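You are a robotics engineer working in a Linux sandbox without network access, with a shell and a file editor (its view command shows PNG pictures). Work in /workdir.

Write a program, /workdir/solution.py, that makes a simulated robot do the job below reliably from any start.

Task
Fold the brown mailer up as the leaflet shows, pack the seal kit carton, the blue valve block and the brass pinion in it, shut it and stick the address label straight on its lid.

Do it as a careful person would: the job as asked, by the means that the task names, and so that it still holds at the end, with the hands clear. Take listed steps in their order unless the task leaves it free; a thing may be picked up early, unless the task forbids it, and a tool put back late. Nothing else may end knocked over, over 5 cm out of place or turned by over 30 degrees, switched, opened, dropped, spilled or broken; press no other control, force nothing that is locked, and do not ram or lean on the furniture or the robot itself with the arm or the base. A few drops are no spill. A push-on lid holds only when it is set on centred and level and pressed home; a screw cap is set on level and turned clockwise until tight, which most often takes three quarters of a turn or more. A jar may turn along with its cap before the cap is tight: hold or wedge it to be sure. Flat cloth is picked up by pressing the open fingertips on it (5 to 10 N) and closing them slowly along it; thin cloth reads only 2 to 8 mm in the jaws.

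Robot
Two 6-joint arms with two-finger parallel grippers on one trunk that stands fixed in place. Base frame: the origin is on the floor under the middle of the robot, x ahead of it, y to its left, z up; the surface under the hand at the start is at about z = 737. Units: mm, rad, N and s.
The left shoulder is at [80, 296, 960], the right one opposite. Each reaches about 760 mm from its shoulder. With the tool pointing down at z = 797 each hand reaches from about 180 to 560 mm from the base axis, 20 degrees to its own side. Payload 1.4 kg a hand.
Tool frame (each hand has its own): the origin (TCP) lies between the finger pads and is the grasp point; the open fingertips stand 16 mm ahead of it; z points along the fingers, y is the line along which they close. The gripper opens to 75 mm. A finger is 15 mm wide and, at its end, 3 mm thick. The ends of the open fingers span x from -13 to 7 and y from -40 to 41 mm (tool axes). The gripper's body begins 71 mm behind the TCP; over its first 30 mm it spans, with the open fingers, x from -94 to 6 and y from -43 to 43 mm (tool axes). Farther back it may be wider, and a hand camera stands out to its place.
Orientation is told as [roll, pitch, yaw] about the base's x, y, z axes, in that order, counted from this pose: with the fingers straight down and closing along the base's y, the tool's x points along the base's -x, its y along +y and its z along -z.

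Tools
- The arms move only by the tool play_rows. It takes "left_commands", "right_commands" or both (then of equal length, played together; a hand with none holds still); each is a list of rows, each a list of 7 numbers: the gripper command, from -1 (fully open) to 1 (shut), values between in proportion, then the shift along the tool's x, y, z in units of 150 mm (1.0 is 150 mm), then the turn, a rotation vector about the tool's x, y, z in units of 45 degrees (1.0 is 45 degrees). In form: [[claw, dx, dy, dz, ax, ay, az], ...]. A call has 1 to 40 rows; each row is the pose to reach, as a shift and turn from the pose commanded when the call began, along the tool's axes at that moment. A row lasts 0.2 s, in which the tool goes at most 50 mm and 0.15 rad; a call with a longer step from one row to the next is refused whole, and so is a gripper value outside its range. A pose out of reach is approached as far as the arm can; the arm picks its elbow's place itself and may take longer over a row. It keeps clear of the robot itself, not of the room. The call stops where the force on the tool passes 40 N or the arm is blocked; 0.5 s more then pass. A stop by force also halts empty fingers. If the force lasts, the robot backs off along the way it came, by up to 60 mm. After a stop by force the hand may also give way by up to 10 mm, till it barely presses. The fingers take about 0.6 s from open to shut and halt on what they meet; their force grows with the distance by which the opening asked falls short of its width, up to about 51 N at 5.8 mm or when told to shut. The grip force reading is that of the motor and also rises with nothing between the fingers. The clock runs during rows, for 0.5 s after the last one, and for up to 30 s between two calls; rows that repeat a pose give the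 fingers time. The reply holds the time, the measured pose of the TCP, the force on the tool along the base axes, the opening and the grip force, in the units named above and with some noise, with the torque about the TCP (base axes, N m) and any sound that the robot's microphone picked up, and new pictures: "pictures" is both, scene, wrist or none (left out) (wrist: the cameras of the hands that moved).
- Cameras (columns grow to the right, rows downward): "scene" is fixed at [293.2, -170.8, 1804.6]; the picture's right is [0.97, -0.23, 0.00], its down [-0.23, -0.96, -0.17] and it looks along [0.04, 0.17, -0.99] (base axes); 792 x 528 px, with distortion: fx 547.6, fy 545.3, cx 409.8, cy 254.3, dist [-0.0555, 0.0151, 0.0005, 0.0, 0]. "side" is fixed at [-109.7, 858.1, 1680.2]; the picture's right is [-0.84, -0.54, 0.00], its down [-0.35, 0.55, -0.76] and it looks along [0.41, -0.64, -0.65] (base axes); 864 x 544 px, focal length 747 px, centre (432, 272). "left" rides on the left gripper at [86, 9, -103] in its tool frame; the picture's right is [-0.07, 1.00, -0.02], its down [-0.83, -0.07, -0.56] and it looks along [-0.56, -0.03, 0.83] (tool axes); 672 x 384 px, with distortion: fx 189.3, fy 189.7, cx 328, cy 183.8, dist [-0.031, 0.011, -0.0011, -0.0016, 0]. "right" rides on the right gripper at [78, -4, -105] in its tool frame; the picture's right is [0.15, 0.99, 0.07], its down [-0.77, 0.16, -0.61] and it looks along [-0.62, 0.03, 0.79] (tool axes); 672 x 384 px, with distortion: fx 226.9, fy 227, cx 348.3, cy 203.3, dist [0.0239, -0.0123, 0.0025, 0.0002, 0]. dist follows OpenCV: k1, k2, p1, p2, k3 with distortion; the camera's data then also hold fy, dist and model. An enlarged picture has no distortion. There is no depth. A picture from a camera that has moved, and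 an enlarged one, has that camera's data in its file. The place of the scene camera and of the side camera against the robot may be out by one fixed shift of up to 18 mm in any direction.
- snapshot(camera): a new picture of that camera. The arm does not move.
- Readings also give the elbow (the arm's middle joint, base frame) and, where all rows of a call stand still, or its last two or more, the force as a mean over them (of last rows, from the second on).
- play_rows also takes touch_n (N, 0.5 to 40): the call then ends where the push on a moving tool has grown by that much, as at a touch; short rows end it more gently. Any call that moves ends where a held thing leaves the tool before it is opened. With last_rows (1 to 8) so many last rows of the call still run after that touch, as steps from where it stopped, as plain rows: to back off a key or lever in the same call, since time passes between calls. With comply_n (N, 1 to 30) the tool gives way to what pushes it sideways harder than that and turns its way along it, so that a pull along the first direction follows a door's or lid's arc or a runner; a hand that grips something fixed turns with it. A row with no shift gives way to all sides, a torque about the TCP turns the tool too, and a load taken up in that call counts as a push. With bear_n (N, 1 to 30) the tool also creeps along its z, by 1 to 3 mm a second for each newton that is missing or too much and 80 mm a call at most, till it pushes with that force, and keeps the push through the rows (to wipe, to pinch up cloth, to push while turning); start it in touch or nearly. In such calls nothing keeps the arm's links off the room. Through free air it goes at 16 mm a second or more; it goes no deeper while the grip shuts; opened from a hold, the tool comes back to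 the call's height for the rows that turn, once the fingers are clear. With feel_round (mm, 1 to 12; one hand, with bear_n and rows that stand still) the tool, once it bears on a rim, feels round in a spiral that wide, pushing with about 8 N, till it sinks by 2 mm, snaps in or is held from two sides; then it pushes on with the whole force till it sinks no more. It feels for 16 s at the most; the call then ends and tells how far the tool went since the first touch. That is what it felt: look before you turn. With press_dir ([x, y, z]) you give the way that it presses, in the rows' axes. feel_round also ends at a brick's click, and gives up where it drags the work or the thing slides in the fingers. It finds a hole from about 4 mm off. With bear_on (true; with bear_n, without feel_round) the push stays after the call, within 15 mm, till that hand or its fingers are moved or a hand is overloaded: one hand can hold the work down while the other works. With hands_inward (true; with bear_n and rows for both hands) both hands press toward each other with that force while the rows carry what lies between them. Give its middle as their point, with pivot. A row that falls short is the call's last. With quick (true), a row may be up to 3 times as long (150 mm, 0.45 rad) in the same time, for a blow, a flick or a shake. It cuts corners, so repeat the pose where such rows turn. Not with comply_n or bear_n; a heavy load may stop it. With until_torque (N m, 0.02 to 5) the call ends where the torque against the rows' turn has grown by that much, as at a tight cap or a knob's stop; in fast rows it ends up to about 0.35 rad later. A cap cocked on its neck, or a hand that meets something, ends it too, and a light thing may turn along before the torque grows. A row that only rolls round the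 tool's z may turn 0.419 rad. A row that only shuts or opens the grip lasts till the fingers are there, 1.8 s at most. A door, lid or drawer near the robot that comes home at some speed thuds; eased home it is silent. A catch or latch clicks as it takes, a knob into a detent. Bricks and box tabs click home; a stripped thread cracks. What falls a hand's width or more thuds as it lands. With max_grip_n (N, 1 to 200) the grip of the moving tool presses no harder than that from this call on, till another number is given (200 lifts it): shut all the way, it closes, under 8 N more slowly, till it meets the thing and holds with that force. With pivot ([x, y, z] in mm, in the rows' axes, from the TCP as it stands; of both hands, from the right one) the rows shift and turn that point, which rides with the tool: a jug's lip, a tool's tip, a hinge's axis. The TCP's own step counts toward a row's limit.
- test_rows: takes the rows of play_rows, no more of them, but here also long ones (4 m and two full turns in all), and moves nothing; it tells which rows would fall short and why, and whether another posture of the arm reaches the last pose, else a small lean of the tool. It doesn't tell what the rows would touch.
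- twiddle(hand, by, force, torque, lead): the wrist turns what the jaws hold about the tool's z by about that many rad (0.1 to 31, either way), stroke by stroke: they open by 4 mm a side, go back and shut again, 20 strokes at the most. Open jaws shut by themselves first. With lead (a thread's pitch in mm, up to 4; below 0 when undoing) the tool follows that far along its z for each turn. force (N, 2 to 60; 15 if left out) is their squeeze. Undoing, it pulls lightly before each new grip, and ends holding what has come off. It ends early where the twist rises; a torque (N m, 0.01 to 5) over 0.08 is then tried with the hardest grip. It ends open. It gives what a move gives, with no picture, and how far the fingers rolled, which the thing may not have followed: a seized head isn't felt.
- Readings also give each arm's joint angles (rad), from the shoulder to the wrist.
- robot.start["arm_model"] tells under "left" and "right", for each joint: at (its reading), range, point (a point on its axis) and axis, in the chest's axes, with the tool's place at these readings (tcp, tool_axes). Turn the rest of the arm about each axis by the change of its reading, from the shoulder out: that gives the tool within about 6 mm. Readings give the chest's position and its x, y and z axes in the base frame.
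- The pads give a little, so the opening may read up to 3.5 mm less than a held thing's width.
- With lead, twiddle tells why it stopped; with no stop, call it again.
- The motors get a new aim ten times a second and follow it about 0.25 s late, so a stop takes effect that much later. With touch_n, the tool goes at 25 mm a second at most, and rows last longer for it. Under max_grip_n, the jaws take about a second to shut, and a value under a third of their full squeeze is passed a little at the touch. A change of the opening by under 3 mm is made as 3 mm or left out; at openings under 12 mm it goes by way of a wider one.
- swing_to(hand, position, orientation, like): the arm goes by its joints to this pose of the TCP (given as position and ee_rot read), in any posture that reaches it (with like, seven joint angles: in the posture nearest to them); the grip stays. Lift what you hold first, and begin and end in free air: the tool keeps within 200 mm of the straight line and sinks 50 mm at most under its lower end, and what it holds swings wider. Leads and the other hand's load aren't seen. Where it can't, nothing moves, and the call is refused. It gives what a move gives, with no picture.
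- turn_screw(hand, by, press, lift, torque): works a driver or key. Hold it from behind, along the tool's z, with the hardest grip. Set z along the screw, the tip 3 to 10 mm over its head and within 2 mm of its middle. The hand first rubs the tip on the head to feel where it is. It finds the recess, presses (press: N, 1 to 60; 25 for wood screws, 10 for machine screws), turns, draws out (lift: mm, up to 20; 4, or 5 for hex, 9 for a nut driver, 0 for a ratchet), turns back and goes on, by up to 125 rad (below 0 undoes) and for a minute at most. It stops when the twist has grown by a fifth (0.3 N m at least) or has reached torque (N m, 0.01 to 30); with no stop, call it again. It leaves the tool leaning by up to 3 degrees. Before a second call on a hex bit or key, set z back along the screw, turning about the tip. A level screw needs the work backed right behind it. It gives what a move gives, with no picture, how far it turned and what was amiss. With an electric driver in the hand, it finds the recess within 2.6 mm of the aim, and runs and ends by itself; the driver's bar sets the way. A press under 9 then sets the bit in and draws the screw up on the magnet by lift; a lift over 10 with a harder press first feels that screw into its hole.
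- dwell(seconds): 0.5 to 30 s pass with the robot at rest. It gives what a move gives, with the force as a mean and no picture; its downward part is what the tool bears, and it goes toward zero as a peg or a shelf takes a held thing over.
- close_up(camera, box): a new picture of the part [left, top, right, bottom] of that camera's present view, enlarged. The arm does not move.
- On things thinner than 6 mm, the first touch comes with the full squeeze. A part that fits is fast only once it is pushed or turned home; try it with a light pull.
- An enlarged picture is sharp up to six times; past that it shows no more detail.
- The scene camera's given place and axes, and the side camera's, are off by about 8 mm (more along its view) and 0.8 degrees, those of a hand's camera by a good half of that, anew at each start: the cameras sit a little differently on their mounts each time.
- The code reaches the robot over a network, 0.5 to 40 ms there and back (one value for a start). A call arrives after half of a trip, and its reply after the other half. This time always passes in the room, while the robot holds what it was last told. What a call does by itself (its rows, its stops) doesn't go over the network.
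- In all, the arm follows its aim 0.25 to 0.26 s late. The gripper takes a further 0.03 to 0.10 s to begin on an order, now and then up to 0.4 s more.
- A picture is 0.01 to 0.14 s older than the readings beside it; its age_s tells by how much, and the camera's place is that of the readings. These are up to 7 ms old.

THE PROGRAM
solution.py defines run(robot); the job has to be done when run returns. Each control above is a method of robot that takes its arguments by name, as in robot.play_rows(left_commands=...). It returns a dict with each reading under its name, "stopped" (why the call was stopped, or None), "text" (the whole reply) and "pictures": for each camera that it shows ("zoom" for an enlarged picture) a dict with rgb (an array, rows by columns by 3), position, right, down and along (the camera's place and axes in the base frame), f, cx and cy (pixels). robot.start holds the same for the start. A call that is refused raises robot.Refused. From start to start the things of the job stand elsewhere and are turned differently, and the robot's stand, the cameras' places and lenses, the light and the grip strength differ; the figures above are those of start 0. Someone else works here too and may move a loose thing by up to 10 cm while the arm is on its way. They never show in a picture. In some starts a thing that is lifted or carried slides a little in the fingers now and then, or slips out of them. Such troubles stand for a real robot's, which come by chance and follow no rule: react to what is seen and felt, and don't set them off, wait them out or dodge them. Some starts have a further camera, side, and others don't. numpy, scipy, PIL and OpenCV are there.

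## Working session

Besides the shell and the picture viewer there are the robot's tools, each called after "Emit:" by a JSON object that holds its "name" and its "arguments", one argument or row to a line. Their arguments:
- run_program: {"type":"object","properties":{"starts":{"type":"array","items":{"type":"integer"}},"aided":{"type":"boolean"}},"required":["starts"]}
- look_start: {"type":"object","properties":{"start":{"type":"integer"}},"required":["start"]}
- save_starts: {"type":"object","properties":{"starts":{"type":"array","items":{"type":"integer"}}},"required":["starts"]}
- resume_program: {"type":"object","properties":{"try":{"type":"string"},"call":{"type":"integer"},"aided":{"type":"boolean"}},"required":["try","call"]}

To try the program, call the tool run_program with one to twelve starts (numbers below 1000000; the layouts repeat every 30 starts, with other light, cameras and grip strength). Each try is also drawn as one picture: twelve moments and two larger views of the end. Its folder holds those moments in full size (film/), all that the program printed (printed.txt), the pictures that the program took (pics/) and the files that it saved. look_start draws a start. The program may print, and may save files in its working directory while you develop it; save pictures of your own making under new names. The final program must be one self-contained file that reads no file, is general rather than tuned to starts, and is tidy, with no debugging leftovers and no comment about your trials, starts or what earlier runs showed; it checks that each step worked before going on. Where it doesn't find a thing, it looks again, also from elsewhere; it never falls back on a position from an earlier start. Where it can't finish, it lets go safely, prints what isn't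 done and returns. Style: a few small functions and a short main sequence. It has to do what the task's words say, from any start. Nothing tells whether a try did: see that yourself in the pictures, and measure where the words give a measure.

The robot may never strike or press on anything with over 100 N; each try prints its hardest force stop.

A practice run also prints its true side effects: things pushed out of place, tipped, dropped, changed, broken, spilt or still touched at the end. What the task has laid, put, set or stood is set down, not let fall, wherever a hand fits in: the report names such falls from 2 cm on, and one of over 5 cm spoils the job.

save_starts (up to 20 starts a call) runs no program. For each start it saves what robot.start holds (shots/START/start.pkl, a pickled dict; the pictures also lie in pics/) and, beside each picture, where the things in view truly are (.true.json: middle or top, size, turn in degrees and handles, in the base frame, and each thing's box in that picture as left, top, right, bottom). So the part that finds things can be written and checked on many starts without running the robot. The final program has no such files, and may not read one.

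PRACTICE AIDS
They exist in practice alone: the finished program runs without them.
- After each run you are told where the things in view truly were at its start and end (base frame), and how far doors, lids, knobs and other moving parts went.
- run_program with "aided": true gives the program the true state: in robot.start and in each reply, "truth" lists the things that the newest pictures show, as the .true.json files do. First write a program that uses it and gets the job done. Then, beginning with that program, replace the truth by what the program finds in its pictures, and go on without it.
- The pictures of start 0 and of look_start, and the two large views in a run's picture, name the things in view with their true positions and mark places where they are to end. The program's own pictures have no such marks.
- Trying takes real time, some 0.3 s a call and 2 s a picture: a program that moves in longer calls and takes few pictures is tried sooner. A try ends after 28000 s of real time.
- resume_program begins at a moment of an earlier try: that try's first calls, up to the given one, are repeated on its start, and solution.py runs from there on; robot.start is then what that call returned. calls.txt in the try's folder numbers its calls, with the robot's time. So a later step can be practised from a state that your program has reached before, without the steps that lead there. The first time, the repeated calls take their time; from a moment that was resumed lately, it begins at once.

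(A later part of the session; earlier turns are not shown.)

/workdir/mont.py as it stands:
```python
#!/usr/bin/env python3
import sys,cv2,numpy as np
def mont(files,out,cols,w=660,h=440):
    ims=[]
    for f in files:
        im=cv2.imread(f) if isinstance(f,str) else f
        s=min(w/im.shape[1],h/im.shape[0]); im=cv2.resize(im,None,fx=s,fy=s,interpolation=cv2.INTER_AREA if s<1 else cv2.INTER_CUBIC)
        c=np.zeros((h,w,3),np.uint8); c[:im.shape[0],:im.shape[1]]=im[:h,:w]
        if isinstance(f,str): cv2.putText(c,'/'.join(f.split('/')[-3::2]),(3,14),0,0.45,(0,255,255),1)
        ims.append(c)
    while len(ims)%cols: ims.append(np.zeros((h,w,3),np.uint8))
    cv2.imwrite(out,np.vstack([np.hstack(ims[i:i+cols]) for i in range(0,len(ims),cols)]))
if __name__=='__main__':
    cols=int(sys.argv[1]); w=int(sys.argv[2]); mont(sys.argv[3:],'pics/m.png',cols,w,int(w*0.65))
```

View /workdir/pics/ends138.png

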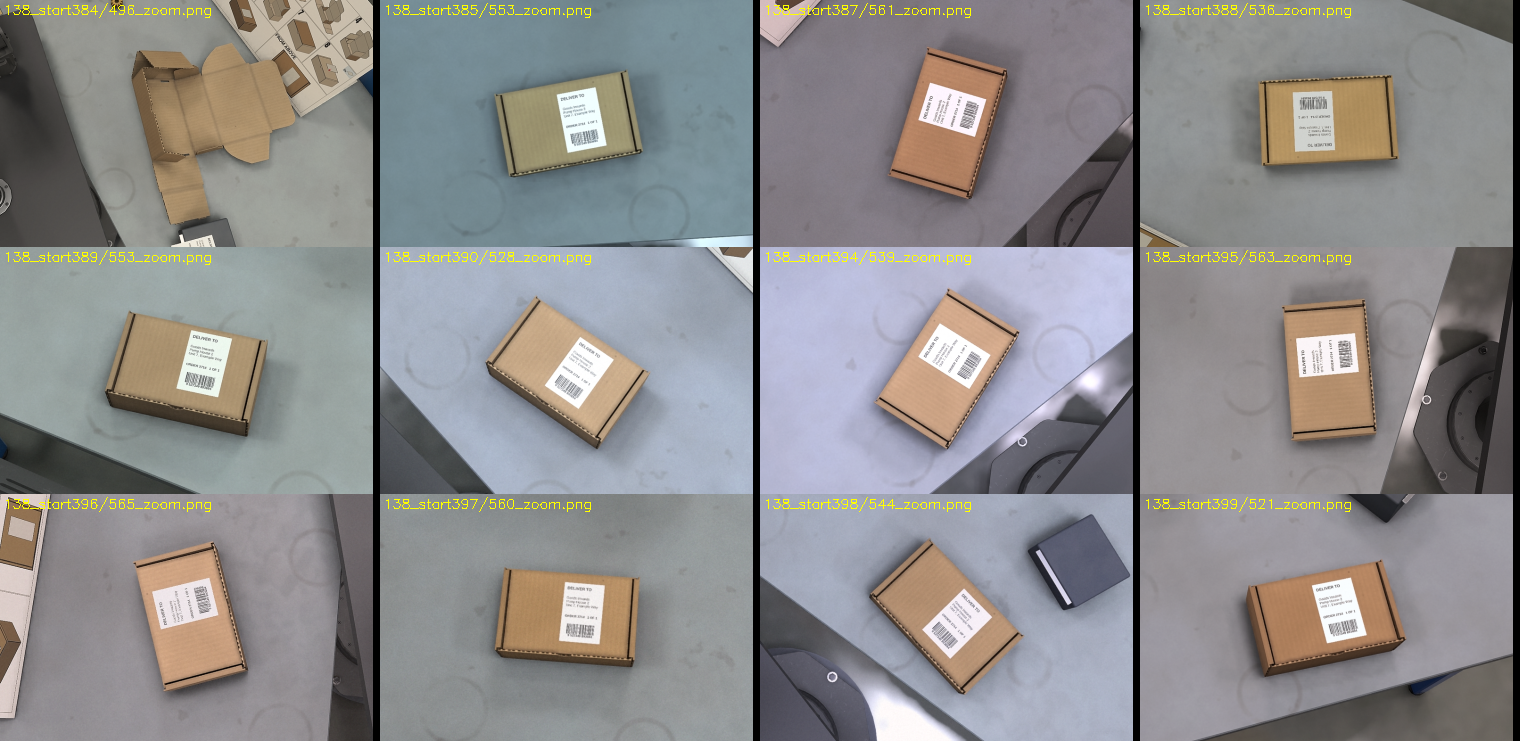

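```bash
cd /workdir && ls runs/138_start384/film; ./mont.py 3 520 runs/138_start384/pics/{450,487}_zoom.png $(ls runs/138_start384/film/* | tail -n 1); grep -n "def first_side" -B62 -A32 src/fold.py | cut -d- -f2- | cut -c1-200
```

```text
00_0s.png
01_33s.png
02_97s.png
03_135s.png
04_179s.png
05_249s.png
06_337s.png
07_465s.png
08_553s.png
09_647s.png
10_723s.png
11_725s.png

def roll_side(bench, hand):
    """The outer finger brings the flap up and over the ears; then it backs the wall while the inner one rolls it in."""
    def astride(inner, outer):
        (y, z), (wide, rise) = np.add(inner, outer) / 2, np.subtract(outer, inner)
        return to((25, y, z), leaning(36, np.degrees(np.arctan2(-rise, wide))), np.hypot(wide, rise), -2.5 * Z, 60)

    foot, ridge, R = vec(0, 108.3, 0), vec(10, 104, 74), leaning(32, 17)
    rock(bench, bench.other(hand), -6 * X)
    lift_edge(bench, hand, foot, Y, 150, leaning(3, 18), 32, 50, stiff=False)
    rock(bench, bench.other(hand), 6 * X)
    bench.work(hand, *(to(foot + r * toward(Y, Z, a) - finger(R, 50, Y), R) for r, a in ((130, 38), (127, 52), (124, 70), (124, 86))),
               *(to(ridge + 46 * toward(Y, Z, a) - finger(R, gap, Y), R, gap, 2.5 * toward(Z, -Y, a), 60)
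                 for a, gap in ((110, 50), (135, 50), (160, 50), (175, 50), (175, 0))))
    state(bench, 'level')  #DEV
    tips = [((75, 103), (76, 103)), ((78, 105), (152, 96)), ((75, 102), (138, 62)), ((58, 94), (106, 62)),
            ((52, 74), (106, 58)), ((56, 52), (108, 48)), ((68, 36), (110, 36)), ((83, 22), (111, 22))]
    for first in 0, -1, -2, -2:
        for pair in tips[first:]:
            bench.work(hand, astride(*pair))
            state(bench, 'in')  #DEV
        bench.work(hand, to((28, 105, max(32, bench.where(hand)[2] + 7)), leaning(39, 0), 0, wait=0.6))
        state(bench, 'sq')  #DEV
        if bench.holds(hand, -1, 13):
            break


def press_tabs(bench, hand):
    """Leans the palm on the ridge of the rolled wall, which the fingers keep shut, till both tabs click.
    If they don't, the back wall is eased to and fro, as it may be in the way."""
    p, hand.contact = vec(28, 105, 20), vec(8, 0, -82)
    for force, ease in (22, 0), (28, 4), (28, 4), (28, -10), (32, 2):
        if bench.holds(hand, 6, 13):
            with suppress(Failed):
                bench.work(hand, to(gap=14), to(p, leaning(39, 0), 0, wait=0.6), *(to(force=-f * Z) for f in (2, 4, 7, 11, 16)),
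                           to(force=-force * Z, wait=0.6), to(force=-12 * Z), max_grip_n=5)
            state(bench, force)  #DEV
            bench.work(hand, to(p), max_grip_n=200)
        if bench.clicks() > 1:
            break
        bench.work(hand, to(p + 12 * Z, wait=0.6))
        rock(bench, bench.other(hand), ease * Y)
    hand.contact = 0 * X


def finish_side(bench, hand):
    bench.heard = ""
    for _ in range(4):
        roll_side(bench, hand)
        if bench.holds(hand, 6, 13):
            press_tabs(bench, hand)
        if bench.clicks():
            break
        let_go(bench, hand, 30)
    bench.expect(bench.clicks(), "the tabs have not clicked home")
    for each in bench.other(hand), hand:
        let_go(bench, each, 30)
    bench.box.folded(90, *(f"{hand.side} {panel}" for panel in ("outer", "top", "inner", "front ear", "back ear")))
    bench.box.folded(88, "front")
    bench.box.folded(0.1, "lid")


247:def first_side(bench, ahead):
    raise_back(bench, ahead)
    finish_side(bench, bench.left)


def second_side(bench):
    hold_wall(bench, bench.left, SIDE_WALL, 10)
    finish_side(bench, bench.right)


def shift(bench, route):
    """Slides the mailer along by a wall that stands."""
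    wall, hands = (SIDE_WALL, [bench.left]) if bench.box.fold["left outer"] else (FRONT_WALL, bench.hands)
    paths = {hand: [Mailer(*pose).placed(hand.sign, *to(*wall[:2], 0, speed=80)) for pose in (bench.box.pose, *route)] for hand in hands}
    hand = max(hands, key=lambda hand: hand.room_along(paths[hand], bench.blocks))
    hold_wall(bench, hand, wall)
    bench.box.pose[:] = route[-1]
    bench.go(hand, *paths[hand])
    bench.settle(hand)
    state(bench, 'shift')  #DEV
    let_go(bench, hand, 30)
```

View /workdir/pics/m.png

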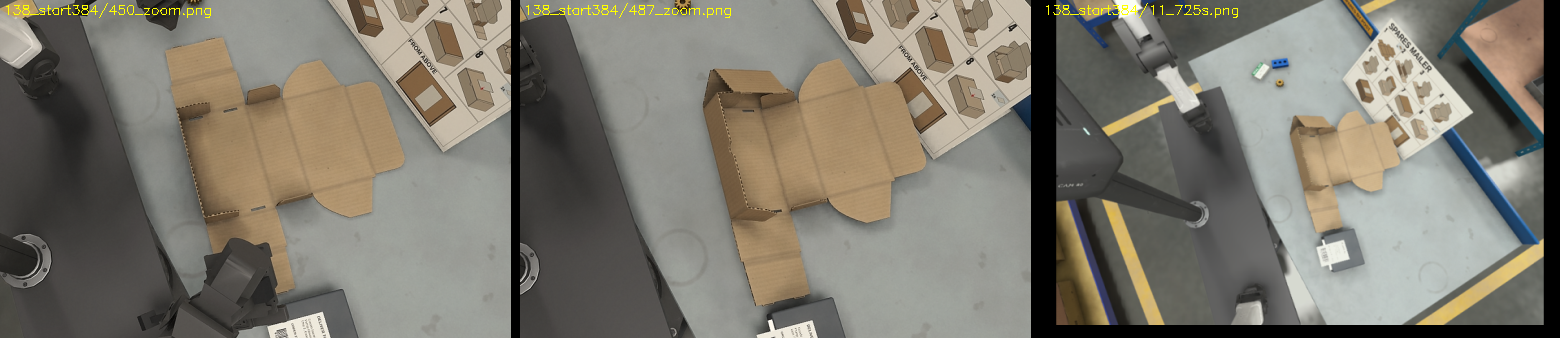

